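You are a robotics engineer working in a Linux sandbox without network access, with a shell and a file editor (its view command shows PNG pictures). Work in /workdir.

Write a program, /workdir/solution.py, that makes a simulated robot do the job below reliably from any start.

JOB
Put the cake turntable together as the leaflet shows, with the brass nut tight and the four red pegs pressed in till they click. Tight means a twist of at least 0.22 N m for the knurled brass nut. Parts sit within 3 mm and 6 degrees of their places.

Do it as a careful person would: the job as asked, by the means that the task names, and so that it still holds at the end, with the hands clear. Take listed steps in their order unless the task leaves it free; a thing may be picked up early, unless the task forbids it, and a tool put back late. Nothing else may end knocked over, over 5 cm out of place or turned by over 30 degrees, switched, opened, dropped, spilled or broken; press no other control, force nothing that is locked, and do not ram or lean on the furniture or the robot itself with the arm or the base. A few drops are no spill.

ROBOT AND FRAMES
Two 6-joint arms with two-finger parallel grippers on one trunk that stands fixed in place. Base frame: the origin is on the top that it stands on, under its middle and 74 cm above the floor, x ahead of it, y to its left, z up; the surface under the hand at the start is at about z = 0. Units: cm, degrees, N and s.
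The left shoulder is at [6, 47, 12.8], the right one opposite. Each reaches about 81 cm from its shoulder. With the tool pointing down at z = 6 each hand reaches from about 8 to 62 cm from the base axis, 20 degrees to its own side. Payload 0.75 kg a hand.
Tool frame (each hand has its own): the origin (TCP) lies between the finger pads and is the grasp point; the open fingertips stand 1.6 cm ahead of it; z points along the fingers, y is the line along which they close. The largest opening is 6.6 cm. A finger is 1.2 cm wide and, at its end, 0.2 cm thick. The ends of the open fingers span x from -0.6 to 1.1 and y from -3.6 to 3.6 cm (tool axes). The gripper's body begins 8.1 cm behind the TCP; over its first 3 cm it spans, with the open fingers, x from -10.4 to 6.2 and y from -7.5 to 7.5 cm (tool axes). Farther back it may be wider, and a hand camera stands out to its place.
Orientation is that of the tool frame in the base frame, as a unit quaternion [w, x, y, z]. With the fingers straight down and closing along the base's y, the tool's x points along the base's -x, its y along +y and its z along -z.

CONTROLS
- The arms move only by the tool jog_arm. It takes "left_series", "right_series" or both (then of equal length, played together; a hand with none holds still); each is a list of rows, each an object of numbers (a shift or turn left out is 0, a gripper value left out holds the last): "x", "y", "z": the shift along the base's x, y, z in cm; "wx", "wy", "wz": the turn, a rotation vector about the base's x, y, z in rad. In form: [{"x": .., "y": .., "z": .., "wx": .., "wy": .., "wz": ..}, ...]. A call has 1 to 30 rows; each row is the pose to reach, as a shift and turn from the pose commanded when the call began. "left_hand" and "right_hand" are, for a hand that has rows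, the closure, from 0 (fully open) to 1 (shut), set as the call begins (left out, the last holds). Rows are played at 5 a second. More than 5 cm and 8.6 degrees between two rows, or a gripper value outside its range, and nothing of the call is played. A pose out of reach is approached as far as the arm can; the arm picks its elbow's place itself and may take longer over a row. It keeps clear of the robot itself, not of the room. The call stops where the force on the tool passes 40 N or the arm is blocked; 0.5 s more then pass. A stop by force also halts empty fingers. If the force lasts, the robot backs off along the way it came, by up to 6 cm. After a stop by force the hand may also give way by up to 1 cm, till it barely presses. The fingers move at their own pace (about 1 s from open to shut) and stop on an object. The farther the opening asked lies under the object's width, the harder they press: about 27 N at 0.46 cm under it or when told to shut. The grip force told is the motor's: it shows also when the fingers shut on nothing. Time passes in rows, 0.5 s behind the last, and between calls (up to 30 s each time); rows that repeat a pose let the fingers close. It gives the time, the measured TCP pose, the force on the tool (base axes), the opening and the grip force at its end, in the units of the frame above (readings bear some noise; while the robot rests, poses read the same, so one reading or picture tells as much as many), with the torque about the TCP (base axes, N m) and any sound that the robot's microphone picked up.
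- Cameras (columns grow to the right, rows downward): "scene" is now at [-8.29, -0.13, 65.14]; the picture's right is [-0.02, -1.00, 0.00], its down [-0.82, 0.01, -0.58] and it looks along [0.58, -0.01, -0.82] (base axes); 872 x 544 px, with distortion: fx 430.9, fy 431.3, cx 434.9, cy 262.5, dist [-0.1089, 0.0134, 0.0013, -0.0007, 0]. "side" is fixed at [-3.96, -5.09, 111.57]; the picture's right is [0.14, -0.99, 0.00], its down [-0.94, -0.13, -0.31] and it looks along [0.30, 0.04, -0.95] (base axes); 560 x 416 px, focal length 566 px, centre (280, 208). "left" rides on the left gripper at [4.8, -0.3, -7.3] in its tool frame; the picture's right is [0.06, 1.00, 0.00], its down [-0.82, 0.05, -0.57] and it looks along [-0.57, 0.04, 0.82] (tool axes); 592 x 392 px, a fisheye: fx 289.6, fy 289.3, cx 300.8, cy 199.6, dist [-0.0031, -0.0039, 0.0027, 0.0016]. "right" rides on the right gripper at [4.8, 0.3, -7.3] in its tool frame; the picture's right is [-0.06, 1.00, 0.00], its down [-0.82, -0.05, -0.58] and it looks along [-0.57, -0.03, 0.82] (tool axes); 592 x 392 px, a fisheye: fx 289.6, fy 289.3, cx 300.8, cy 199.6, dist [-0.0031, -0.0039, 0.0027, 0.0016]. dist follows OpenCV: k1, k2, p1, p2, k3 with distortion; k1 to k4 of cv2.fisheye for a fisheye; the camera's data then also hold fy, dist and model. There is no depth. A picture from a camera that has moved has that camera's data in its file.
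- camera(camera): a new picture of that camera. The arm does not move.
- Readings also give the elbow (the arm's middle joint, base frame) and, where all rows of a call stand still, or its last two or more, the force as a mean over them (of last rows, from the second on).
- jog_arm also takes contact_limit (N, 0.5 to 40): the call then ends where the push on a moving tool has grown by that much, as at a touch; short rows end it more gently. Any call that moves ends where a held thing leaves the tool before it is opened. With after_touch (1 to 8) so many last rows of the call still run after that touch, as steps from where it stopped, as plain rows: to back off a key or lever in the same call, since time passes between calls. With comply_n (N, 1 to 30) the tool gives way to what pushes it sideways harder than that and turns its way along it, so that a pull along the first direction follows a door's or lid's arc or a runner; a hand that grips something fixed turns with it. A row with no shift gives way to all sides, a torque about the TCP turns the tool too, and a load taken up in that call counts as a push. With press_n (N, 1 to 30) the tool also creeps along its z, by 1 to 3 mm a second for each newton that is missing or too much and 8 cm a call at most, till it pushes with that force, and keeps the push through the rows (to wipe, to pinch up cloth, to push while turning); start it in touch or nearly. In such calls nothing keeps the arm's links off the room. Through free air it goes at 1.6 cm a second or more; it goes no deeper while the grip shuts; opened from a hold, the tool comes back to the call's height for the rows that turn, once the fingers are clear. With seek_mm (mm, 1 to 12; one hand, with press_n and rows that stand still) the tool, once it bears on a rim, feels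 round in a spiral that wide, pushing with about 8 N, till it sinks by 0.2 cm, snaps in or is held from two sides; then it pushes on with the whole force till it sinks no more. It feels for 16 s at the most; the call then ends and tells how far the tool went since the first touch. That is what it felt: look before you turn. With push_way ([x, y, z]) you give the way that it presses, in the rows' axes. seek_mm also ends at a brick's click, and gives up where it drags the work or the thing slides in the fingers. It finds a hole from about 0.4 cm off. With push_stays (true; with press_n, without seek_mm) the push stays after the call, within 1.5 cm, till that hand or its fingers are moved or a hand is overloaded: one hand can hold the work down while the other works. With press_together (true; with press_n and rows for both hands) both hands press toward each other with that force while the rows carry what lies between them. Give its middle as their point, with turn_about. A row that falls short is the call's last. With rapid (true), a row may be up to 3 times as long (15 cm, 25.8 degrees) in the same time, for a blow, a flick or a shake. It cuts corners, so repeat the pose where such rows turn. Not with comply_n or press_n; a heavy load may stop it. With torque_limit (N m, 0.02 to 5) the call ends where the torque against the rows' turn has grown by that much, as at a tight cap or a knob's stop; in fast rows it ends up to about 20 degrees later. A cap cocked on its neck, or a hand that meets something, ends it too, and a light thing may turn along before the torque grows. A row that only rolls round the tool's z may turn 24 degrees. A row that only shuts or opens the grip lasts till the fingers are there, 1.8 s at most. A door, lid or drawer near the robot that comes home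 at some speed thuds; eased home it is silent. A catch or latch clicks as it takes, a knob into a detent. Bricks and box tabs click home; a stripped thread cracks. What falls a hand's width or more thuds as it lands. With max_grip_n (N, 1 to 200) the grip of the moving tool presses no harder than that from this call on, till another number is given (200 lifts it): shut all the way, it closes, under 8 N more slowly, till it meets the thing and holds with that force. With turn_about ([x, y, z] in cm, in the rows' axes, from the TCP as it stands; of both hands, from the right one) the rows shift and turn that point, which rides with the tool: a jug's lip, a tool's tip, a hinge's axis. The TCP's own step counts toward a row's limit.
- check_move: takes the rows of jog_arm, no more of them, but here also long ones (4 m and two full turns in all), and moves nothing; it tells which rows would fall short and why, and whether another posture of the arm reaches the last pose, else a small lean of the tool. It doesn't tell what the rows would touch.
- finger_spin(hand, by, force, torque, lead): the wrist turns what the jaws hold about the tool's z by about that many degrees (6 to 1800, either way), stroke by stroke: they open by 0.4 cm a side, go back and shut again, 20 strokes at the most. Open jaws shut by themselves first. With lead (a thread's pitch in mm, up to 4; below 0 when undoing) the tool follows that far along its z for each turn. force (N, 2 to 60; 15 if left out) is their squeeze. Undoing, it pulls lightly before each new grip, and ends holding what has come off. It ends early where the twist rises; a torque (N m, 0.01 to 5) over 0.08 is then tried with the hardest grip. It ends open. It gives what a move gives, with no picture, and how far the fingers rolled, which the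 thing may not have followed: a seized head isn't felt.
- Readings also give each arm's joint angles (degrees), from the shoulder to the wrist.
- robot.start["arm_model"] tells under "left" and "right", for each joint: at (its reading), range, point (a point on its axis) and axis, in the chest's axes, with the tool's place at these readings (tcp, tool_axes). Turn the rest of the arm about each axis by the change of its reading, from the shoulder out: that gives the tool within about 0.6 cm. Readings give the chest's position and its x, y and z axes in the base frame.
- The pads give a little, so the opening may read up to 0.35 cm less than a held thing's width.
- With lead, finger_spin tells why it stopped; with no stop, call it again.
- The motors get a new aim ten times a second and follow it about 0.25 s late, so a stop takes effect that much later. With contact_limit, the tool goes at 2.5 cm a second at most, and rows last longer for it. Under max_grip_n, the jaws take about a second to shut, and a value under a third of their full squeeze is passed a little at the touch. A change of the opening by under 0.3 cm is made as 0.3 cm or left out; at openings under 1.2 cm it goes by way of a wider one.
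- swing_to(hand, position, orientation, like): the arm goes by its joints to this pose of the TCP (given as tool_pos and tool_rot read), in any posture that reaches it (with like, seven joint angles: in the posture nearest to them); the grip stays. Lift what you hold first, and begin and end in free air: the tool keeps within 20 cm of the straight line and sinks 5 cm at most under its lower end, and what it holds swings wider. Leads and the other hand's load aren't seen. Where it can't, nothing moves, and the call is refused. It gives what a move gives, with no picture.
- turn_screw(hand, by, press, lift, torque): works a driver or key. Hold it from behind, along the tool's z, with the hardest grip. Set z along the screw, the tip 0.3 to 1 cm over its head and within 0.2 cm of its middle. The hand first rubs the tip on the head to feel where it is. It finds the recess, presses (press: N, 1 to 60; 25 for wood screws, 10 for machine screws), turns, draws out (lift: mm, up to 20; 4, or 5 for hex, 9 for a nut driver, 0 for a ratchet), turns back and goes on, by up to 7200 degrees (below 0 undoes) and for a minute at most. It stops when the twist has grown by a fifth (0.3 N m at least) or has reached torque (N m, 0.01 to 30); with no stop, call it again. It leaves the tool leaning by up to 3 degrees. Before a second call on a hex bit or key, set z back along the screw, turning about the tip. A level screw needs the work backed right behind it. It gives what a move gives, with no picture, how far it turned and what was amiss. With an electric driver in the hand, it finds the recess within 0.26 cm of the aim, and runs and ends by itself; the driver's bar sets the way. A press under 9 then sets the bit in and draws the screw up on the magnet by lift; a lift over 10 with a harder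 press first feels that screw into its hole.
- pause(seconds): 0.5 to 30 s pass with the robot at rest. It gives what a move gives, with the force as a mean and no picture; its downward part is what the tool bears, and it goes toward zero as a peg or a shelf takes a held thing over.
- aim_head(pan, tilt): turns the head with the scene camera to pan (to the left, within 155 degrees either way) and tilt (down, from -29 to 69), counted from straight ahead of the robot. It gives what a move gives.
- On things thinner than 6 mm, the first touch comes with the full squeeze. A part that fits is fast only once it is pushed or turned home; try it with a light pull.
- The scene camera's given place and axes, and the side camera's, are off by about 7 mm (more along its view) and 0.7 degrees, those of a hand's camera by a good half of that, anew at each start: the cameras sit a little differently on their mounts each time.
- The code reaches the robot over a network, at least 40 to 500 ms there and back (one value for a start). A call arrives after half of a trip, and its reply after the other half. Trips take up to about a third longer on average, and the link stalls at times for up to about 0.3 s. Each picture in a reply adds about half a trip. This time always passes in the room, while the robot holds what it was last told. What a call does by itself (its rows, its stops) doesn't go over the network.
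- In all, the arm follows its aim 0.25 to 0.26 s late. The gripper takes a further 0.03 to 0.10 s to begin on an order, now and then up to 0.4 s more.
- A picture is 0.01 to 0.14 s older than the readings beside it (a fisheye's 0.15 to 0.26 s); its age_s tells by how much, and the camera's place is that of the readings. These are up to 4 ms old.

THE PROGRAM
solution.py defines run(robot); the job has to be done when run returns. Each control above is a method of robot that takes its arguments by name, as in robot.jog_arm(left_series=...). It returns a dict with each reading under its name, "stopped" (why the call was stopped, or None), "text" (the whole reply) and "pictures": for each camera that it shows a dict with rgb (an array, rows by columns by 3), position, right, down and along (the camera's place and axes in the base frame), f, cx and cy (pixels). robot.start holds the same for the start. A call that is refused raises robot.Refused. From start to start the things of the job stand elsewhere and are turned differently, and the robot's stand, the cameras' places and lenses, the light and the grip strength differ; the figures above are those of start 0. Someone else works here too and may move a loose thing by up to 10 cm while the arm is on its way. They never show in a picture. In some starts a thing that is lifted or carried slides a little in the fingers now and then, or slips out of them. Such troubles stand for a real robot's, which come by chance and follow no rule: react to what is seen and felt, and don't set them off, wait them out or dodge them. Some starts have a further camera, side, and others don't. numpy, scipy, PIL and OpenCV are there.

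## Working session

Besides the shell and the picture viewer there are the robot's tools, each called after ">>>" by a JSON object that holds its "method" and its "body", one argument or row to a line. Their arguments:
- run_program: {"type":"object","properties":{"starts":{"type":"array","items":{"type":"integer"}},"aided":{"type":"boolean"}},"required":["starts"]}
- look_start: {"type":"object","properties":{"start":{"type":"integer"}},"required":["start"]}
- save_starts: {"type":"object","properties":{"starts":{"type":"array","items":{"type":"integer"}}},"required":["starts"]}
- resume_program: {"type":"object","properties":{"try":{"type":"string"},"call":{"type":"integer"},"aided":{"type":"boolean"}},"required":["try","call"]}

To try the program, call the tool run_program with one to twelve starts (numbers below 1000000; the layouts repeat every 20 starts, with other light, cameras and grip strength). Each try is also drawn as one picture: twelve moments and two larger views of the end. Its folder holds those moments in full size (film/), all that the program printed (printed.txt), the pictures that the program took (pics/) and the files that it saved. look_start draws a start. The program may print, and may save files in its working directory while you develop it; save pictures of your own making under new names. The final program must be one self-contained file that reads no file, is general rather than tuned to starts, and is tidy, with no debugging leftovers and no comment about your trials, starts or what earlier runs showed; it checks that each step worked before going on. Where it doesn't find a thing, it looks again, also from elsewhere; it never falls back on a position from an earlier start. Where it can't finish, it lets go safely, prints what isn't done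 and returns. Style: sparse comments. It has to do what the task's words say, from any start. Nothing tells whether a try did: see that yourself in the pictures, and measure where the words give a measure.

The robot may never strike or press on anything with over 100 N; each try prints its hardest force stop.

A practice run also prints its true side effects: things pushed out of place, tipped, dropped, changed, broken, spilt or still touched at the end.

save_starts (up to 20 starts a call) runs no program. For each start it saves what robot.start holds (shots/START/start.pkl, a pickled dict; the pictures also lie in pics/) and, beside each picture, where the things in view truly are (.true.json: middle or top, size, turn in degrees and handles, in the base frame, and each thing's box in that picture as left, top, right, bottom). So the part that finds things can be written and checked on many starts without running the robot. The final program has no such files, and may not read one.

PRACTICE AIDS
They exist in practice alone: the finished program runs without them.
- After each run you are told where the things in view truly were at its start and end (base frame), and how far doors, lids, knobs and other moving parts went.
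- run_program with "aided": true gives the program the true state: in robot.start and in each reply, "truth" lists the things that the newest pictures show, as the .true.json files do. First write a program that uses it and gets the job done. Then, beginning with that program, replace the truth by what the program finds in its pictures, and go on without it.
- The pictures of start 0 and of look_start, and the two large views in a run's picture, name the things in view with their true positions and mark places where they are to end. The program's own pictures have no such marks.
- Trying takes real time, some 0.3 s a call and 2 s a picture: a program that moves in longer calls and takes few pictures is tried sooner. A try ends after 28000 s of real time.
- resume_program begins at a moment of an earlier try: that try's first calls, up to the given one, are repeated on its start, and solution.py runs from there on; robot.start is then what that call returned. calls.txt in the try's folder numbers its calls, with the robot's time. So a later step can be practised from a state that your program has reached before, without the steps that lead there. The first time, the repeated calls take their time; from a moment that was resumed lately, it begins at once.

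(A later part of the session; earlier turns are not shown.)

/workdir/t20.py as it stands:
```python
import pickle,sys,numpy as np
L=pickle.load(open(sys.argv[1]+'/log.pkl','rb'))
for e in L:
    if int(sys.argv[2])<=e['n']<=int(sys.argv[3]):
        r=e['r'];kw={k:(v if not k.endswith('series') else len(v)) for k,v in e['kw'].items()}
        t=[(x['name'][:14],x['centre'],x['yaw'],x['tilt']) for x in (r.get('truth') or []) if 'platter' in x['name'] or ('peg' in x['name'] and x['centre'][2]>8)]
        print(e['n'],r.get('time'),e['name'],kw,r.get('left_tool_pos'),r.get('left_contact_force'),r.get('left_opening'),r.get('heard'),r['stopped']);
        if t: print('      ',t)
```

```bash
cd /workdir; python3 t21.py 040 | cut -c1-200; grep -h drawn runs/040*/said.txt | cut -c1-150
```

```text
040 136 53 F  12  3 z12.3 t1   |-0.13  0.01 -0.28 F   8 11 z12.0 t3  |-0.22 -0.00 -0.68 F   4 15 z11.6 t4 S 
040 136 47 F  10  3 z12.3 t3   |-0.05 -0.00 -0.04 F   5 13 z12.3 t5  |-0.02 -0.01 -0.06 F   1 19 z12.3 t6   
040 136 47 F   6 11 z12.0 t2   | 0.03 -0.01 -0.10 F   3 14 z11.9 t3  | 0.01  0.01 -0.44 F   3 18 z11.6 t3 S 
040 136 55 F  11  1 z12.3 t1   |-0.17 -0.03 -0.31 F   9 11 z12.0 t3  |-0.26 -0.06 -0.73 F   9 15 z11.6 t4 S 
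040 136 60 F  16  6            |-0.11 -0.03 -0.01 F  11 12           |-0.17 -0.05 -0.03 F   9 16            
040 136 60 F  16  6            |-0.09 -0.02 -0.11 F  12 10           |-0.17 -0.03 -0.32 F  12 15           |-0.23 -0.03 -0.61 F  10 22          S 
040 152 53 F  12  5 z12.2 t3   |-0.09  0.05 -0.24 F   7 12 z12.0 t5  |-0.20  0.04 -0.58 F   7 14 z11.6 t6 S 
040 152 47 F   5  8 z12.1 t1   | 0.00  0.02 -0.25 F   4 15 z11.9 t2  | 0.03  0.04 -0.57 F   2 19 z11.6 t2 S 
040 152 55 F  13  3 z12.3 t1   |-0.13  0.02 -0.31 F  10 11 z12.0 t3  |-0.29  0.01 -0.69 F   5 14 z11.6 t4 S 
040 152 60 F  16  4            |-0.12  0.07 -0.03 F  12 11           |-0.19  0.07 -0.05 F   9 16            
040 152 60 F  14  2            |-0.17  0.03 -0.20 F  10 10           |-0.24  0.04 -0.39 F  11 14           |-0.32  0.05 -0.71 F   7 21          S 
040 153 53 F  -5  4 z12.2 t1   | 0.19  0.05 -0.28 F   5 15 z11.9 t2  | 0.12  0.05 -0.60 F   4 18 z11.6 t2 S 
040 153 48 F   7 10 z12.1 t2   | 0.04 -0.01 -0.14 F   3 14 z11.9 t3  | 0.02 -0.01 -0.47 F   2 18 z11.6 t4 S 
040 153 57 F   5  6 z12.1 t2   | 0.01  0.02 -0.17 F   9 14 z11.9 t3  |-0.09  0.01 -0.50 F   8 18 z11.6 t4 S 
040 153 61 F  17  3            |-0.13  0.07 -0.16 F  14 10           |-0.25  0.08 -0.34 F  11 16           |-0.34  0.12 -0.65 F   9 21          S 
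040 154 52 F  -7  5 z12.2 t0   | 0.29 -0.04 -0.29 F   7 13 z11.9 t1  | 0.26 -0.08 -0.62 F   8 16 z11.6 t2 S 
040 154 48 F   2 10 z12.1 t2   | 0.03 -0.02 -0.17 F   3 13 z11.9 t2  | 0.00 -0.08 -0.52 F   2 19 z11.6 t3 S 
040 154 56 F  11  2 z12.3 t2   |-0.09 -0.09 -0.26 F   8 10 z12.0 t4  |-0.30 -0.16 -0.66 F   5 13 z11.7 t5 S 
040 154 60 F  17  3            |-0.13 -0.05 -0.18 F  13 10           |-0.21 -0.09 -0.38 F  10 15           |-0.23 -0.15 -0.69 F   9 21          S 
040 155 52 F  -8  4 z12.2 t1   | 0.25  0.05 -0.24 F   5 14 z11.9 t0  | 0.23  0.05 -0.58 F   5 17 z11.6 t1 S 
040 155 47 F   9  5 z12.2 t2   |-0.04  0.02 -0.27 F   5 12 z11.9 t4  |-0.02  0.04 -0.61 F   6 16 z11.6 t5 S 
040 155 56 F   7  8 z12.1 t0   | 0.07  0.04 -0.14 F   8 13 z11.9 t1  |-0.04  0.05 -0.51 F   8 15 z11.6 t2 S 
040 155 59 F  15  2            |-0.12  0.04 -0.07 F  10 10           |-0.20  0.09 -0.10 F   8 16            
040 155 60 F   8 12            | 0.01  0.02 -0.15 F   8 14           |-0.08  0.04 -0.52 F   9 16          S 
040 158 54 F   5  9 z12.0 t1   | 0.09 -0.03 -0.10 F   8 14 z11.9 t2  | 0.02 -0.08 -0.45 F   6 17 z11.6 t3 S 
040 158 47 F   9  3 z12.2 t2   |-0.06 -0.05 -0.26 F   6 13 z12.0 t4  |-0.07 -0.06 -0.59 F   4 16 z11.6 t5 S 
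040 158 54 F  12  2 z12.3 t2   |-0.14 -0.04 -0.25 F   8 11 z12.0 t4  |-0.21 -0.09 -0.63 F   2 15 z11.6 t5 S 
040 158 60 F   7 10            |-0.04 -0.03 -0.14 F   6 13           |-0.12 -0.03 -0.49 F   6 14          S 
040 160 53 F  -7  3 z12.2 t0   | 0.29  0.00 -0.30 F   9 14 z11.9 t2  | 0.28 -0.04 -0.66 F   6 18 z11.6 t3 S 
040 160 47 F  -4  7 z12.2 t0   | 0.19  0.07 -0.26 F   1 14 z11.9 t1  | 0.19  0.08 -0.60 F   3 19 z11.6 t2 S 
040 160 55 F  14  3 z12.3 t2   |-0.10 -0.02 -0.28 F   8 11 z12.0 t4  |-0.22 -0.05 -0.63 F   5 12 z11.6 t5 S 
040 160 60 F  14  3            |-0.13 -0.01 -0.20 F  11 10           |-0.19 -0.01 -0.41 F  10 15           |-0.26  0.02 -0.74 F  10 20          S 
040 161 51 F  11  2 z12.3 t3   |-0.09  0.01 -0.33 F   6 11 z12.0 t5  |-0.18  0.00 -0.68 F   3 15 z11.6 t6 S 
040 161 46 F  10  3 z12.3 t3   |-0.05 -0.00 -0.34 F   4 12 z11.9 t6  |-0.10  0.02 -0.68 F   1 18 z11.6 t7 S 
040 161 54 F  12  5 z12.2 t1   |-0.10 -0.05 -0.26 F   7 11 z12.0 t3  |-0.19 -0.10 -0.63 F   6 13 z11.6 t4 S 
040 161 58 F  13  5            |-0.09  0.01 -0.20 F  12 10           |-0.14  0.01 -0.46 F   8 11           |-0.18  0.03 -0.62 F   6 20          S 
040 162 52 F  10  2 z12.3 t2   |-0.04  0.03 -0.03 F   7 13 z12.3 t4  | 0.01  0.04 -0.05 F   5 18 z12.3 t6   
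040 162 51 F  12  4 z12.3 t2   | 0.05  0.02 -0.04 F   7 12 z12.3 t4  | 0.09  0.05 -0.09 F   7 17 z12.3 t6   
040 162 51 F  -5  6 z12.2 t1   | 0.33  0.02 -0.26 F   7 14 z11.9 t2  | 0.29  0.07 -0.56 F   7 18 z11.6 t3 S 
040 162 47 F   1 10 z12.2 t1   | 0.08 -0.08 -0.29 F   2 14 z11.9 t1  | 0.11 -0.13 -0.66 F   3 18 z11.6 t0 S 
040 162 56 F  14  4 z12.2 t4   |-0.10  0.01 -0.30 F  10 12 z12.0 t5  |-0.19 -0.01 -0.61 F   6 14 z11.6 t7 S 
040 162 60 F  13  5            |-0.10  0.05 -0.18 F  12 11           |-0.16  0.02 -0.36 F   9 16           |-0.20 -0.00 -0.66 F   7 22          S 
040 163 54 F  11  4 z12.3 t2   |-0.07 -0.02  0.01 F   6 13 z12.3 t5  |-0.09 -0.03  0.01 F   4 17 z12.3 t6   
040 163 54 F   6  9 z12.1 t1   | 0.06 -0.04 -0.18 F   6 12 z11.9 t2  |-0.05 -0.07 -0.51 F   6 17 z11.6 t2 S 
040 163 47 F  10  2 z12.2 t2   |-0.07  0.01 -0.27 F   5 11 z12.0 t4  |-0.12 -0.00 -0.59 F   2 18 z11.6 t5 S 
040 163 55 F  13  3 z12.2 t2   |-0.13 -0.03 -0.23 F   9 11 z12.0 t4  |-0.20 -0.03 -0.60 F   6 14 z11.6 t5 S 
040 163 61 F  14  2            |-0.18 -0.03 -0.17 F  13 10           |-0.28 -0.04 -0.38 F   8 16           |-0.38 -0.06 -0.67 F   8 21          S 
040 169 53 F   7  8 z12.1 t2   | 0.10  0.04 -0.21 F   7 14 z11.9 t3  | 0.06  0.04 -0.59 F   8 16 z11.6 t4 S 
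040 169 47 F   8  4 z12.3 t4   |-0.00  0.03 -0.03 F   1 16 z12.3 t6  | 0.00  0.04 -0.04 F  -1 20 z12.3 t7   
040 169 47 F   1  7 z12.2 t1   |-0.01  0.02 -0.31 F  -1 15 z11.9 t2  |-0.02  0.05 -0.66 F  -2 20 z11.6 t2 S 
040 169 55 F   7  8 z12.1 t2   | 0.05  0.02 -0.18 F   9 12 z12.0 t3  |-0.03 -0.01 -0.52 F   7 16 z11.6 t4 S 
040 169 60 F  16  3            |-0.15  0.02 -0.21 F  14 10           |-0.26  0.04 -0.42 F  11 16           |-0.31  0.05 -0.74 F   7 22          S 
[398 588s] drawn [ 0.06 -0.01  0.93] [ 0.06 -0.08  1.03] [37.32  2.75 11.35] rv[0.2 0.4 2.5] 0.74 [([36.8, 3.2, 9.9], -89.0, 0)] [([32.1, 7.7, 13.3], 
[462 665s] drawn [-0.07  0.03  0.88] [0.09 0.06 1.01] [37.21  2.46 11.56] rv[-0.   0.  -2.8] 0.85 [([36.8, 3.2, 9.9], -95.0, 0)] []
[468 759s] drawn [ 0.07 -0.22  0.86] [ 0.04 -0.07  0.9 ] [39.49  5.25 11.33] rv[-0.1  0.1  3.4] 0.82 [([38.8, 4.9, 9.9], -88.0, 0)] []
[449 715s] drawn [0.01 0.02 0.8 ] [ 0.14 -0.14  1.  ] [39.98  5.11 11.34] rv[-0.   0.2 12.5] 0.84 [([38.8, 4.7, 9.9], -79.0, 0)] []
[451 623s] drawn [0.09 0.19 1.02] [0.01 0.03 1.08] [40.15  4.92 11.48] rv[ 0.2  0.3 11. ] 0.89 [([39.0, 5.1, 9.9], -77.0, 0)] [([42.9, 10.8, 13.4], -9
[466 638s] drawn [-0.4  -0.13  1.28] [ 0.06 -0.17  1.31] [40.29  4.73 11.38] rv[-0.2  0.3 14.5] 0.9 [([39.1, 5.1, 9.9], -75.0, 0)] [([42.1, 10.7, 13.6
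[392 582s] drawn [ 0.31 -0.21  0.94] [ 0.14 -0.17  0.98] [36.14  2.37 11.41] rv[ 0.1  0.  -2.6] 0.86 [([36.8, 3.2, 9.9], -92.0, 0)] [([42.1, 7.4, 13.3
[460 719s] drawn [ 0.1  -0.02  0.97] [-0.07  0.05  1.05] [38.15  3.63 11.34] rv[-0.   0.2 -1.6] 0.78 [([37.7, 3.8, 9.9], -94.0, 0)] [([33.3, 8.7, 13.3
```

```bash
cd /workdir; awk '/===== fit_platter/{p=1} p' runs/040_start156/said.txt | cut -c1-190 | head -30; ls runs/040_start156 | grep -E "v03[23]"; python3 t20.py runs/040_start156 322 332 | cut -c1-200
```

```text
[305 518s] ===== fit_platter
[308 527s] right cover [36.78  3.79  7.7 ] rv[-0.1  0.1  0.2] 320 0.88 [-0.  -0.3  0.   2.5 -0.9  0.4]
[308 527s] heading -85 2.5 -1.03
[311 536s] left platter [36.59 32.85  3.99] rv[-0.  -0.  -0.5] 145 0.94 [ 0.   0.4 -0.6 -0.4 -0.1 -3. ]
[312 539s] miss [-0.04  0.02 -0.02  0.06  0.14  0.51]
[313 539s] left platter [35.23 28.61  4.28] rv[-0.7  1.1  3.6] 161 0.4 [ 0.   0.4 -0.6 -0.4 -0.1 -3. ]
[317 552s] scene platter [34.21 28.27  4.05] rv[-0.1  0.2 -2.5] 194 1.0 set()
[320 561s] left platter [34.44 27.47  4.01] rv[-0.  -0.  -3.5] 148 0.93 [ 0.   0.3 -0.5 -0.4 -0.1 -3.1]
[321 564s] miss [ 0.11 -0.11 -0.01  0.16  0.62  0.07]
[322 564s] left platter [34.61 27.48  4.01] rv[-0.2 -0.  -3.2] 144 0.94 [ 0.   0.2 -0.5 -0.4 -0.3 -3.2]
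[323 566s] miss [ 0.05  0.18  0.05  0.09 -0.17  0.1 ]
[324 566s] left platter [34.73 27.58  3.99] rv[-0.2 -0.1 -2.7] 143 0.88 [ 0.   0.  -0.3 -0.5 -0.5 -3.4]
[327 576s] width platter 0.8 [-0.   -0.73  8.43] rv[-81.9  -5.5  -6.4]
[329 580s] watched [-1.87 -2.02  8.54  2.75  0.72 -0.78] 0 0.0 0.8 [([37.0, 2.7, 16.1], -91.0, 1)]
[329 580s] TROUBLE the part over the cover is not to be seen
[330 583s] ===== fit_platter
[332 584s] watched [-1.82 -1.74  9.9   1.71  0.4  -0.87] 0 0.0 0.88 [([37.1, 2.9, 17.3], -91.0, 0)]
[332 584s] TROUBLE the part over the cover is not to be seen
[333 587s] ===== fit_platter
[335 588s] watched [-1.67 -1.86  9.04  2.56 -0.11 -0.72] 0 0.0 0.88 [([37.2, 2.8, 16.3], -91.0, 1)]
[335 588s] TROUBLE the part over the cover is not to be seen
[336 591s] ===== fit_platter
[338 592s] watched [-1.85 -1.8   9.69  1.94  0.65 -0.96] 0 0.0 0.88 [([37.0, 2.9, 17.0], -91.0, 1)]
[338 592s] TROUBLE the part over the cover is not to be seen
[339 595s] ===== fit_platter
[341 596s] watched [-1.78 -1.91  9.32  2.23  0.1  -0.99] 0 0.0 0.88 [([37.1, 2.7, 16.6], -91.0, 1)]
[341 596s] TROUBLE the part over the cover is not to be seen
[342 599s] ===== fit_platter
[344 600s] watched [-1.99 -1.73  9.56  2.31  0.03 -0.91] 0 0.0 0.88 [([36.9, 3.0, 16.8], -91.0, 1)]
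[344 600s] TROUBLE the part over the cover is not to be seen
v0320_platter.jpg
v0322_platter.jpg
v0324_platter.jpg
v0329_watched.jpg
v0332_watched.jpg
v0335_watched.jpg
v0338_watched.jpg
322 None camera {'camera': 'left'} None None None None None
       [('turntable plat', [34.2, 27.7, 2.7], -93.0, 0)]
323 566.1 jog_arm {'left_series': 5, 'left_hand': 0.3939393939393939} [32.59, 39.96, 6.57] [0.5, 1.1, 3.8] 3.95 None None
       [('turntable plat', [34.2, 27.7, 2.7], -93.0, 0)]
324 None camera {'camera': 'left'} None None None None None
       [('turntable plat', [34.2, 27.7, 2.7], -93.0, 0)]
325 568.7 jog_arm {'left_series': 6} [33.1, 36.73, 4.67] [1.6, 0.9, 2.8] 3.95 None None
       [('turntable plat', [34.2, 27.6, 2.7], -93.0, 0)]
326 570.3 jog_arm {'left_series': 2, 'left_hand': 1.0} [33.1, 36.75, 4.59] [0.8, 1.8, 4.0] 1.85 None None
       [('turntable plat', [34.3, 27.3, 2.9], -93.0, 2)]
327 575.5 jog_arm {'left_series': 22} [33.18, 37.1, 17.66] [-0.1, 0.3, -9.9] 0.8 None None
       [('turntable plat', [34.5, 27.0, 17.0], -93.0, 1)]
328 580.0 jog_arm {'left_series': 18} [35.24, 12.57, 17.08] [-6.4, 4.4, -0.7] 0.8 None None
       [('turntable plat', [37.0, 2.7, 16.1], -91.0, 1)]
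329 None camera {'camera': 'right'} None None None None None
       [('turntable plat', [37.0, 2.7, 16.1], -91.0, 1)]
330 583.0 jog_arm {'left_series': 5, 'left_hand': 1.0} [35.29, 12.55, 17.1] [-4.3, 4.2, -0.9] 0.84 None None
       [('turntable plat', [37.1, 2.6, 16.1], -91.0, 0)]
331 584.1 jog_arm {'left_series': 1} [35.31, 12.84, 18.24] [-1.4, -1.0, -8.8] 0.88 None None
       [('turntable plat', [37.1, 2.9, 17.2], -91.0, 0)]
332 None camera {'camera': 'right'} None None None None None
       [('turntable plat', [37.1, 2.9, 17.3], -91.0, 0)]
```

```bash
cd /workdir && ls && wc -l src/* && cat build.py
```

```text
__pycache__
an1.py
an2.py
an3.py
an4.py
an5.py
an6.py
b1.py
b2.py
b3.py
base0.py
build.py
bundle.py
dev.py
dig.py
e1.py
e2.py
e3.py
e4.py
e5.py
kin.py
lib.py
m1.png
m2.png
mont.py
pic.py
pics
runs
said.txt
shots
solution.py
src
src_v1
src_v2
src_v3
src_v4
src_v5
start0
sub.py
t1.py
t10.py
t11.py
t12.py
t13.py
t14.py
t15.py
t16.py
t17.py
t18.py
t19.py
t2.py
t20.py
t21.py
t22.py
t3.py
t4.py
t5.py
t6.py
t7.py
t8.py
t9.py
t_pl.py
t_plan.py
t_scene.py
vis0.py
x1.py
x2.py
x3.py
x4.py
x5.py
x6.py
xraw.py
   96 src/a_geometry.py
  260 src/b_vision.py
  248 src/c_shapes.py
   55 src/d_survey.py
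  360 src/e_arm.py
  867 src/f_job.py
 1886 total
"""build.py final            -> tidy solution.py
   build.py dev [x.py] [try_dir state_name]  -> practice solution.py (x.py may override STEPS/experiment)"""
import sys,glob,re,base64,zlib
src=''.join(open(f).read() for f in sorted(glob.glob('src/*.py')))
clean=''.join(l for l in src.splitlines(True) if not l.rstrip().endswith('#dev'))
open('lib.py','w').write(clean)
if sys.argv[1]=='final': open('solution.py','w').write(clean)
else:
    out=src+'\n\n'+open('dev.py').read()
    for a in sys.argv[2:]:
        if a.endswith('.py'): out+='\n\n'+open(a).read()
        elif a.endswith('.pkl'): out+='\n_STATE='+repr(base64.b64encode(zlib.compress(open(a,'rb').read())))+'\n'
    open('solution.py','w').write(out)
```

```bash
cd /workdir && cat src/f_job.py | head -420
```

```text
# Height of the fingertips at which a hand passes over everything.
CLEAR = 13.5
# The parts that lie free on the table.
LOOSE = ('cover', 'nut', 'platter')
# The least twist read at the wrist when the nut counts as tight, in N m; the wrist's friction is part of it.
TIGHT = .36
# Where a peg is aimed, one try after another, from where its hole is seen.
PEG_TRIES = np.vstack([np.zeros((2, 3)), .12 * np.array([X, -X, Y, -Y]), .2 * radials(8)])


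class Job:
    def __init__(self, robot):
        self.robot = robot
        self.left, self.right = self.arms = Arm(robot, 'left'), Arm(robot, 'right')
        self.left.partner, self.right.partner = self.right, self.left
        self.scene, self.askew = {}, set()
        self.in_rack, self.in_base = set(range(8)), set()
        self.in_stand, self.in_platter = set(range(5)), set()
        self.done, self.doubts = [], []
        self.pan = self.base_place = self.nut = None
        self.misses = 0
        self.clear = CLEAR
        self.heights = {'base': BASE_TOP, 'rack': RACK_TOP, 'stand': STAND_TOP, 'cover': MAT + COVER_PLATE,
                        'nut': MAT + NUT, 'platter': MAT + PLATTER}

    def shape(self, name):
        if name == 'cover' and name in self.done:
            return lambda eye: covered_shape(eye, 'nut' in self.done, 'spindle' in self.done)
        return {'base': lambda eye: base_shape(eye, self.in_base), 'rack': lambda eye: rack_shape(eye, self.in_rack),
                'stand': lambda eye: stand_shape(eye, self.in_stand), 'cover': cover_shape, 'nut': nut_shape,
                'platter': lambda eye: platter_shape(eye, self.in_platter)}[name]

    def park(self, *arms):
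        for arm in arms or self.arms:
            home = frame((29, .96 * arm.chain.shoulder[1], 22), DOWN)
            if gap(arm.pose, home) > 4:
                arm.travel(home, self.clear + 3)

    def overviews(self):
        """Pictures of the table from one place after another."""
        self.park()
        for pan in (0, 25, -25):
            if pan != self.pan:
                self.pan = pan
                self.robot.aim_head(pan=pan, tilt=55)
            yield View(self.robot.camera(camera='scene')['pictures']['scene'])
        if 'side' in self.robot.start['pictures']:
            yield View(self.robot.camera(camera='side')['pictures']['side'])
        for arm in self.arms:
            if not arm.part:
                arm.travel(leaning((26, .4 * arm.chain.shoulder[1], 30), arm.heading(40 * X), 35), self.clear + 3, opening=FULL_OPENING)
                view = arm.look()
                self.park(arm)
                yield view

    def survey(self, *names):
        """Finds things anywhere on the table; a loose part may also lie tilted or on top of something."""
        missing = list(names)
        for view in self.overviews():
            for name in list(missing):
                fit = find_level(view, name, self.shape(name), self.heights[name])
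                self.askew.discard(name)
                if not fit.good(.85) and name in LOOSE and name not in self.done:
                    tilted = find_askew(view, name, self.shape(name), self.heights[name])
                    if tilted.good(fit.share + .1):
                        fit = tilted
                        self.askew.add(name)
                say('scene', name, show(fit.pose), fit.seen, fit.share, self.askew)  #dev
                snap(view, 'scene_' + name, (self.shape(name), fit.pose))  #dev
                if fit.good(.6):
                    self.scene[name] = fit.pose
                    missing.remove(name)
                    for arm in self.arms:
                        arm.seen.pop(name, None)
            if not missing:
                return
        raise Failed(f'the {missing[0]} is not to be seen')

    def where(self, arm, name):
        """A thing's pose as this arm knows it."""
        pose = arm.seen.get(name)
        if pose is None:
            pose = shifted(self.scene[name], 0 if arm.scene_shift is None else arm.scene_shift)
        return pose if name in self.askew else upright((*pose[:2, 3], self.heights[name]), yaw_of(pose))

    def spot(self, arm, name, view=None):
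        """Measures a thing with a hand's camera; None if it is not where it should be."""
        view, shape = view or arm.look(), self.shape(name)
        guess, fresh = self.where(arm, name), name not in arm.seen
        if name in self.askew:
            fit = view.hunt(shape, guess, (4, 4, 3) if fresh else (1, 1, 1), (0,) if name == 'nut' else (-15, 0, 15))
        elif name == 'platter' and name in self.done:
            fit = self.spot_platter(arm, view, guess)
        else:
            fit = arm.measure(view, shape, guess, 2.2 if fresh else .8)
            if not fit.good():
                fit = arm.measure(view, shape, guess, 4, (-8, 0, 8))
        say(arm.side, name, show(fit.pose), fit.seen, fit.share, np.degrees(arm.offsets).round(1))  #dev
        snap(view, name, (shape, fit.pose))  #dev
        if not fit.good():
            return None
        if fresh and gap(fit.pose, guess) < 3 and name not in self.askew:
            for other in self.arms:
                if other is arm or other.scene_shift is None:
                    other.scene_shift = (fit.pose - self.scene[name])[:3, 3] * [1, 1, 0]
        arm.seen[name] = fit.pose
        return fit.pose

    def spot_platter(self, arm, view, guess):
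        """The mounted platter spins freely, so its turn is searched for by its holes and pegs."""
        fit = arm.measure(view, lambda eye: platter_face(eye, self.in_platter), guess, .8)
        if not fit.good():
            fit = arm.measure(view, platter_rim, guess, 4)
        marks = best_of(view.refine(lambda eye: platter_marks(eye, self.in_platter), fit.pose @ upright((0, 0, 0), yaw),
                                    (.05, .05, .01, .01, .01, 2), reaches=(6, 4, 2.5)) for yaw in sorted(range(-42, 46, 3), key=abs))
        say('marks', off(marks.pose, fit.pose), marks.seen, marks.share)  #dev
        if marks.good(.65, 10) or marks.good(.5, 25):
            fit.pose = frame(fit.pose[:3, 3], marks.pose[:3, :3])
        return fit

    def approach(self, arm, name, grasp, heights, opening, tolerance=(.12, .15, 2)):
        """Comes down to a grasp on a thing in steps, looking at each; gives the last view."""
        level = 0
        for _ in range(len(heights) + 8):
            pose = arm.seen[name] if level else self.where(arm, name)
            goal = arm.within_reach(shifted(grasp(pose), heights[level] * Z))
            if level:
                arm.move(goal, step=1.2, opening=opening)
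                say('miss', off(goal, arm.pose))  #dev
            else:
                arm.travel(goal, self.clear, opening=FULL_OPENING)
            if not heights[level]:
                arm.settle(goal, tolerance)
            view = arm.look()
            found = self.spot(arm, name, view)
            if found is None:
                self.survey(name)
                level = 0
            elif gap(found, pose) > (.3 if not heights[level] else 2.5):
                level = max(level - 1, 0)
            elif level == len(heights) - 1:
                return view
            else:
                level += 1
        raise Failed(f'the hand could not be brought to the {name}')

    def prepare(self):
        self.park()
        for arm in self.arms:
            for roll in (0, 30, -30, 60):
                if roll:
                    arm.roll(roll, 20)
                if arm.calibrate():
                    break
        self.survey(*self.heights)

    def relocate(self, arm, name, pose):
        """Notes that an arm has brought a thing to a new place."""
        self.scene[name] = shifted(pose, 0 if arm.scene_shift is None else -arm.scene_shift)
        for other in self.arms:
            other.seen.pop(name, None)
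        arm.seen[name] = pose

    def mounted(self, arm, name, pose):
        self.done.append(name)
        self.askew.discard(name)
        self.heights[name] = BASE_TOP + COVER_PLATE if name == 'cover' else PLATTER_TOP
        self.relocate(arm, name, pose)

    def obstacles(self, arm):
        """Upright cylinders around all things, by name: x, y, radius, top."""
        def at(pose, radius, top):
            return (*pose[:2, 3], radius, top)

        base, rack, stand = (self.where(arm, name) for name in ('cover' if 'cover' in self.done else 'base', 'rack', 'stand'))
        things = {'base': [at(base, BASE_RADIUS, BASE_TOP + 1.3), at(base, HUB_RADIUS, BASE_TOP + SPINDLE_TOP)],
                  'rack': [at(rack @ rack_slot(k), 2.4, RACK_TOP + 1.3 * (k in self.in_rack)) for k in np.arange(0, 7.1, .5)],
                  'stand': [at(stand @ frame(y * Y), 1.7, STAND_TOP) for y in np.arange(-10, 10.1, 2)]
                  + [at(stand @ stand_slot(k), PEG_RADIUS, STAND_TOP + stand_slot(k)[2, 3]) for k in self.in_stand]}
        for name, radius in zip(LOOSE, (BASE_RADIUS, NUT_RADIUS, PLATTER_RADIUS)):
            if name not in self.done:
                things[name] = [at(self.where(arm, name), radius, self.where(arm, name)[2, 3])]
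        if 'platter' in self.done:
            things['base'].append(at(base, PLATTER_RADIUS, PLATTER_TOP + PEG_HEAD))
        return things

    def room(self, things, hand, opening):
        """How far a hand stays from the nearest of some obstacles."""
        points, things = carry(hand, hand_points(opening))[:, None], np.vstack(list(things.values()))
        return float(np.maximum(length(points[..., :2] - things[:, :2]) - things[:, 2], points[..., 2] - things[:, 3]).min())

    def plan_slide(self):
        """The arm and shift that bring the base where both arms reach it; an arm is strong only along itself."""
        here, things = self.where(self.left, 'base')[:3, 3], self.obstacles(self.left)
        things = np.vstack([circles for name, circles in things.items() if name != 'base'])

        def crowding(spots):
            room = length(spots[:, None, :2] - things[:, :2]) - things[:, 2] - BASE_RADIUS
            return np.maximum(1.7 - room.min(1), 0) ** 2

        def cost(spots):
            left, right = (length((spots - arm.chain.shoulder)[:, :2]) for arm in self.arms)
            return np.maximum(abs(left - 52) - 1.8, 0) ** 2 + .25 * np.maximum(right - 62, 0) ** 2 + 3 * crowding(spots)

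        best = (cost(here[None])[0] - 1.5, None, None)
        for arm, skew, sign in itertools.product(self.arms, (-12, -6, 0, 6, 12), SIDES):
            shifts = np.arange(1, 12, .25)[:, None] * (turn(Z, arm.heading(here) + skew) @ X * sign)
            costs = cost(here + shifts) + 5 * np.maximum.accumulate(crowding(here + shifts) - crowding(here[None]) > 1)
            costs += .03 * length(shifts) + .01 * abs(skew)
            if costs.min() < best[0]:
                best = (costs.min(), arm, shifts[costs.argmin()])
        return best[1:]

    def place_base(self):
        for _ in range(8):
            self.watch(self.left, 'base')
            arm, shift = self.plan_slide()
            if arm is None:
                break
            here = self.where(arm, 'base')[:3, 3]
            far = max((here, here + shift), key=lambda place: length(place - arm.chain.shoulder))
            for skew in (55, 45, 30, 0):
                heading = arm.heading(here) - np.sign(arm.chain.shoulder[1]) * skew
                lean = arm.lean_for(far + 2 * Z, heading, 15, 35, 6)
                if lean is not None and arm.reaches(leaning(far + 2 * Z, heading, lean), 3):
                    break
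            if lean is None:
                raise Failed('the base is out of reach')
            self.park(arm.partner)
            self.approach(arm, 'base', lambda base: leaning(carry(base, .8 * Z), heading, lean) @ frame(-lean / 90 * X),
                          (6, 3, 0), 5.5, (.25, .3, 3))
            if gap(self.where(arm, 'base'), frame(here)) < 2.5:
                start = arm.pose
                arm.grip(0)
                say('drag', arm.side, shift, heading, lean, arm.opening)  #dev
                arm.haul(shift)
                arm.seen['base'] = shifted(arm.seen['base'], (arm.pose - start)[:3, 3] * [1, 1, 0])
                arm.grip(FULL_OPENING)
            arm.move(shifted(arm.pose, 5 * Z))
            if self.spot(arm, 'base') is None:
                self.survey('base')
            else:
                self.relocate(arm, 'base', arm.seen['base'])
        self.base_place = self.scene['base']

    def watch(self, arm, name):
        """Sets a hand where its camera overlooks a thing."""
        def vantage(pose):
            heading = arm.heading(pose[:3, 3])
            return leaning(pose[:3, 3] + turn(Z, heading) @ (-12, 0, 14), heading, 30)

        if gap(arm.partner.pose, self.where(arm, name)) < 22:
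            self.park(arm.partner)
        self.approach(arm, name, vantage, (1,), FULL_OPENING)

    def take(self, arm, part, held, *lift):
        """Shuts the hand on a part and lifts it."""
        lift = lift or [arm.within_reach(shifted(arm.pose, 3 * Z))]
        arm.part, arm.held, arm.picked, arm.origin = part, held, held, (arm.opening, arm.pose, lift)
        arm.grip(0)
        arm.move(*lift, step=1)
        say('width', part.name, arm.opening, show(held))  #dev
        self.check_hold(arm)

    def release(self, arm, opening, *retreat):
        arm.relax()
        arm.part = None
        arm.grip(opening)
        arm.move(*retreat or [arm.within_reach(shifted(arm.pose, 3.5 * Z))], step=1.5)

    def put_back(self, arm):
        """Sets down what a hand holds where it was taken from."""
        opening, pose, lift = arm.origin
        arm.travel(lift[-1], self.clear + 1, step=2)
        arm.move(*lift[-2::-1], shifted(pose, 1.2 * Z), step=1)
        arm.settle(shifted(pose, 1.2 * Z), (.08, .3, 2), tries=3)
        arm.sink(pose, np.zeros(3))
        self.release(arm, opening, arm.within_reach(arm.pose @ frame(-5 * Z)))

    def check_slide(self, arm, held, shift, tilt):
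        """A part that has slid or tipped too far in the fingers is set down level, to be taken anew."""
        if tilt_of(inverse(arm.picked) @ held) > tilt or abs((held - arm.picked)[0, 3]) > shift:
            opening, pose, _ = arm.origin
            pose = pose @ arm.picked @ inverse(held)
            arm.origin = opening, pose, [shifted(pose, 4 * Z)]
            name = arm.part.name
            self.put_back(arm)
            raise Failed(f'the {name} had slid in the fingers')

    def secure(self, arm):
        """Follows up a part that is not properly in the hand."""
        part = arm.part
        arm.grip(0, 5)
        if not arm.holds(part):
            say('LOST', part.name, arm.opening)  #dev
            if arm.opening > .3:
                self.put_back(arm)
            arm.part = None
            if part.name in LOOSE:
                self.survey(part.name)

    def check_hold(self, arm):
        if not arm.holds(arm.part):
            raise Failed(f'the {arm.part.name} left the hand')

    def sight(self, arm, name, detail=None):
        """Measures a held part and the thing under it in one picture; a detail of that thing counts most."""
        self.check_hold(arm)
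        view, part = arm.look(), arm.part
        close = view.linear() if part is PEG_PART else view
        fit = arm.inspect(close, part.shape, arm.held, part.shift, (.4, .15, .4))
        if not fit.good(.75, 15):
            slid = best_of(arm.inspect(close, part.shape, frame(arm.picked[:3, 3], turn(Y, pitch) @ arm.picked[:3, :3]),
                                       (.6, .1, .6, 2, 8, 2), (1, .15, 1)) for pitch in (0, -15, 15))
            say('slid', off(slid.pose, arm.held), slid.seen, slid.share)  #dev
            if slid.good(max(.65, fit.share + .15), 15):
                fit, arm.held = slid, slid.pose
        say('held', off(fit.pose, arm.held), fit.seen, fit.share, arm.opening)  #dev
        snap(view, 'held', (part.shape, view.hand @ fit.pose))  #dev
        held = fit.pose if fit.good(.5, 10) else arm.held
        if part is NUT_PART:
            self.check_slide(arm, held, .35, 6)
        view.hide(view.hand @ held, *part.hulls)
        pose = self.spot(arm, name, view)
        if pose is None:
            self.survey(name)
            raise Failed(f'the {name} was not where it had been')
        if detail:
            fit = view.refine(detail, pose, (.15, .15, .005, .01, .01, .01), reaches=(5, 4, 3, 2.5))
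            say('detail', off(fit.pose, pose)[:2], fit.seen, fit.share)  #dev
            pose = fit.pose if fit.good(.7, 12) else pose
        return pose, held

    def aim(self, arm, name, home, hover, tolerance=.06, detail=None, rise=0):
        """Carries a part over its place on a thing and lines it up; gives the hand's final pose and the part's hold."""
        arm.travel(arm.within_reach(shifted(home(self.where(arm, name), arm.held), (hover + 2) * Z)), self.clear + 1)
        for step in range(8):
            pose, held = self.sight(arm, name, detail)
            goal, point = home(pose, held), held[:3, 3]

            def miss():
                return length((carry(goal, point) - carry(arm.pose, point))[:2])

            say('to go', carry(goal, point) - carry(arm.pose, point))  #dev
            if step and miss() < .45:
                if rise:
                    arm.move(shifted(goal, (hover + .15) * Z), step=.5)
                arm.settle(shifted(goal, hover * Z), (tolerance, .28, 1.5), point, 5)
                say('settled', carry(goal, point) - carry(arm.pose, point))  #dev
                if miss() < tolerance + .03 + .01 * step:
                    self.check_hold(arm)
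                    return goal, held
                arm.move(arm.within_reach(shifted(goal, (hover + rise + 1) * Z)), step=1)
            arm.move(shifted(goal, (hover + rise + .2) * Z), step=1)
        raise Failed(f'the {arm.part.name} could not be lined up')

    def insert(self, arm, goal, point, depth, force=5):
        """Lowers a part that meets its hole's rim depth above its place, feeling for the hole if need be; tells what is left."""
        first = max(depth - 1.0, 0)
        above = arm.sink(shifted(goal, first * Z), point, .25) + first
        say('insert', depth, above, carry(goal, point) - carry(arm.pose, point), arm.force)  #dev
        if above > depth - .3:
            arm.press(force, seek_mm=4)
            goal = shifted(goal, (carry(arm.pose, point) - carry(goal, point)) * [1, 1, 0])
            above = (carry(arm.pose, point) - carry(goal, point))[2]
        if .2 < above < depth - .3:
            above = arm.sink(shifted(goal, -.2 * Z), point) - .2
        say('inserted', carry(goal, point) - carry(arm.pose, point), arm.force)  #dev
        return above

    def withdraw(self, arm, height):
        arm.relax()
        arm.move(arm.within_reach(shifted(arm.pose, height * Z)), step=.6)
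        raise Failed(f'the {arm.part.name} did not go in')

    def sits(self, view, shape, seat, play=.35):
        """Whether a picture shows a part in its seat."""
        fit = view.refine(shape, seat, (.1, .1, .06, .5, .5, 2), reaches=(5, 4, 3, 2.5))
        say('sits', off(fit.pose, seat), fit.seen, fit.share)  #dev
        snap(view, 'sits', (shape, fit.pose))  #dev
        return fit.good(.55, 12) and gap(fit.pose, seat) < play and abs(fit.pose[2, 3] - seat[2, 3]) < .3

    def seated(self, arm, name, check):
        """Looks, if need be a second time from higher up, whether a check on a thing holds."""
        for again in (False, True):
            if again:
                arm.move(arm.within_reach(shifted(arm.pose, 1.5 * Z)), step=1)
            view = arm.look()
            found = self.spot(arm, name, view)
            if found is not None and check(view, found):
                return True
        return False

    def deliver(self, arm, name, check):
        """Lets a part go and looks whether it is in its seat on a thing; if not, takes it up again."""
        part, pose = arm.part, arm.pose
        self.release(arm, 3)
        if not self.seated(arm, name, check):
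            arm.move(pose, step=1)
            arm.settle(pose, (.15, .2, 2), tries=3)
            arm.part = part
            arm.grip(0)
            self.withdraw(arm, 3)

    def roller_grasp(self, arm, seat):
        """Heading and lean with which an arm reaches a roller's seat, or None."""
        heading = square_to(seat, arm.heading(seat[:3, 3]))
        lean = arm.lean_for(seat[:3, 3] + 3.6 * Z, heading, 10)
        return None if lean is None else (heading, lean)

    def pick_roller(self, arm):
        slot = min(self.in_rack)
        way = self.roller_grasp(arm, self.where(arm, 'rack') @ rack_slot(slot))
        if way is None:
            raise Failed('the rack is out of reach')
        heading, lean = way

        def grasp(rack):
```

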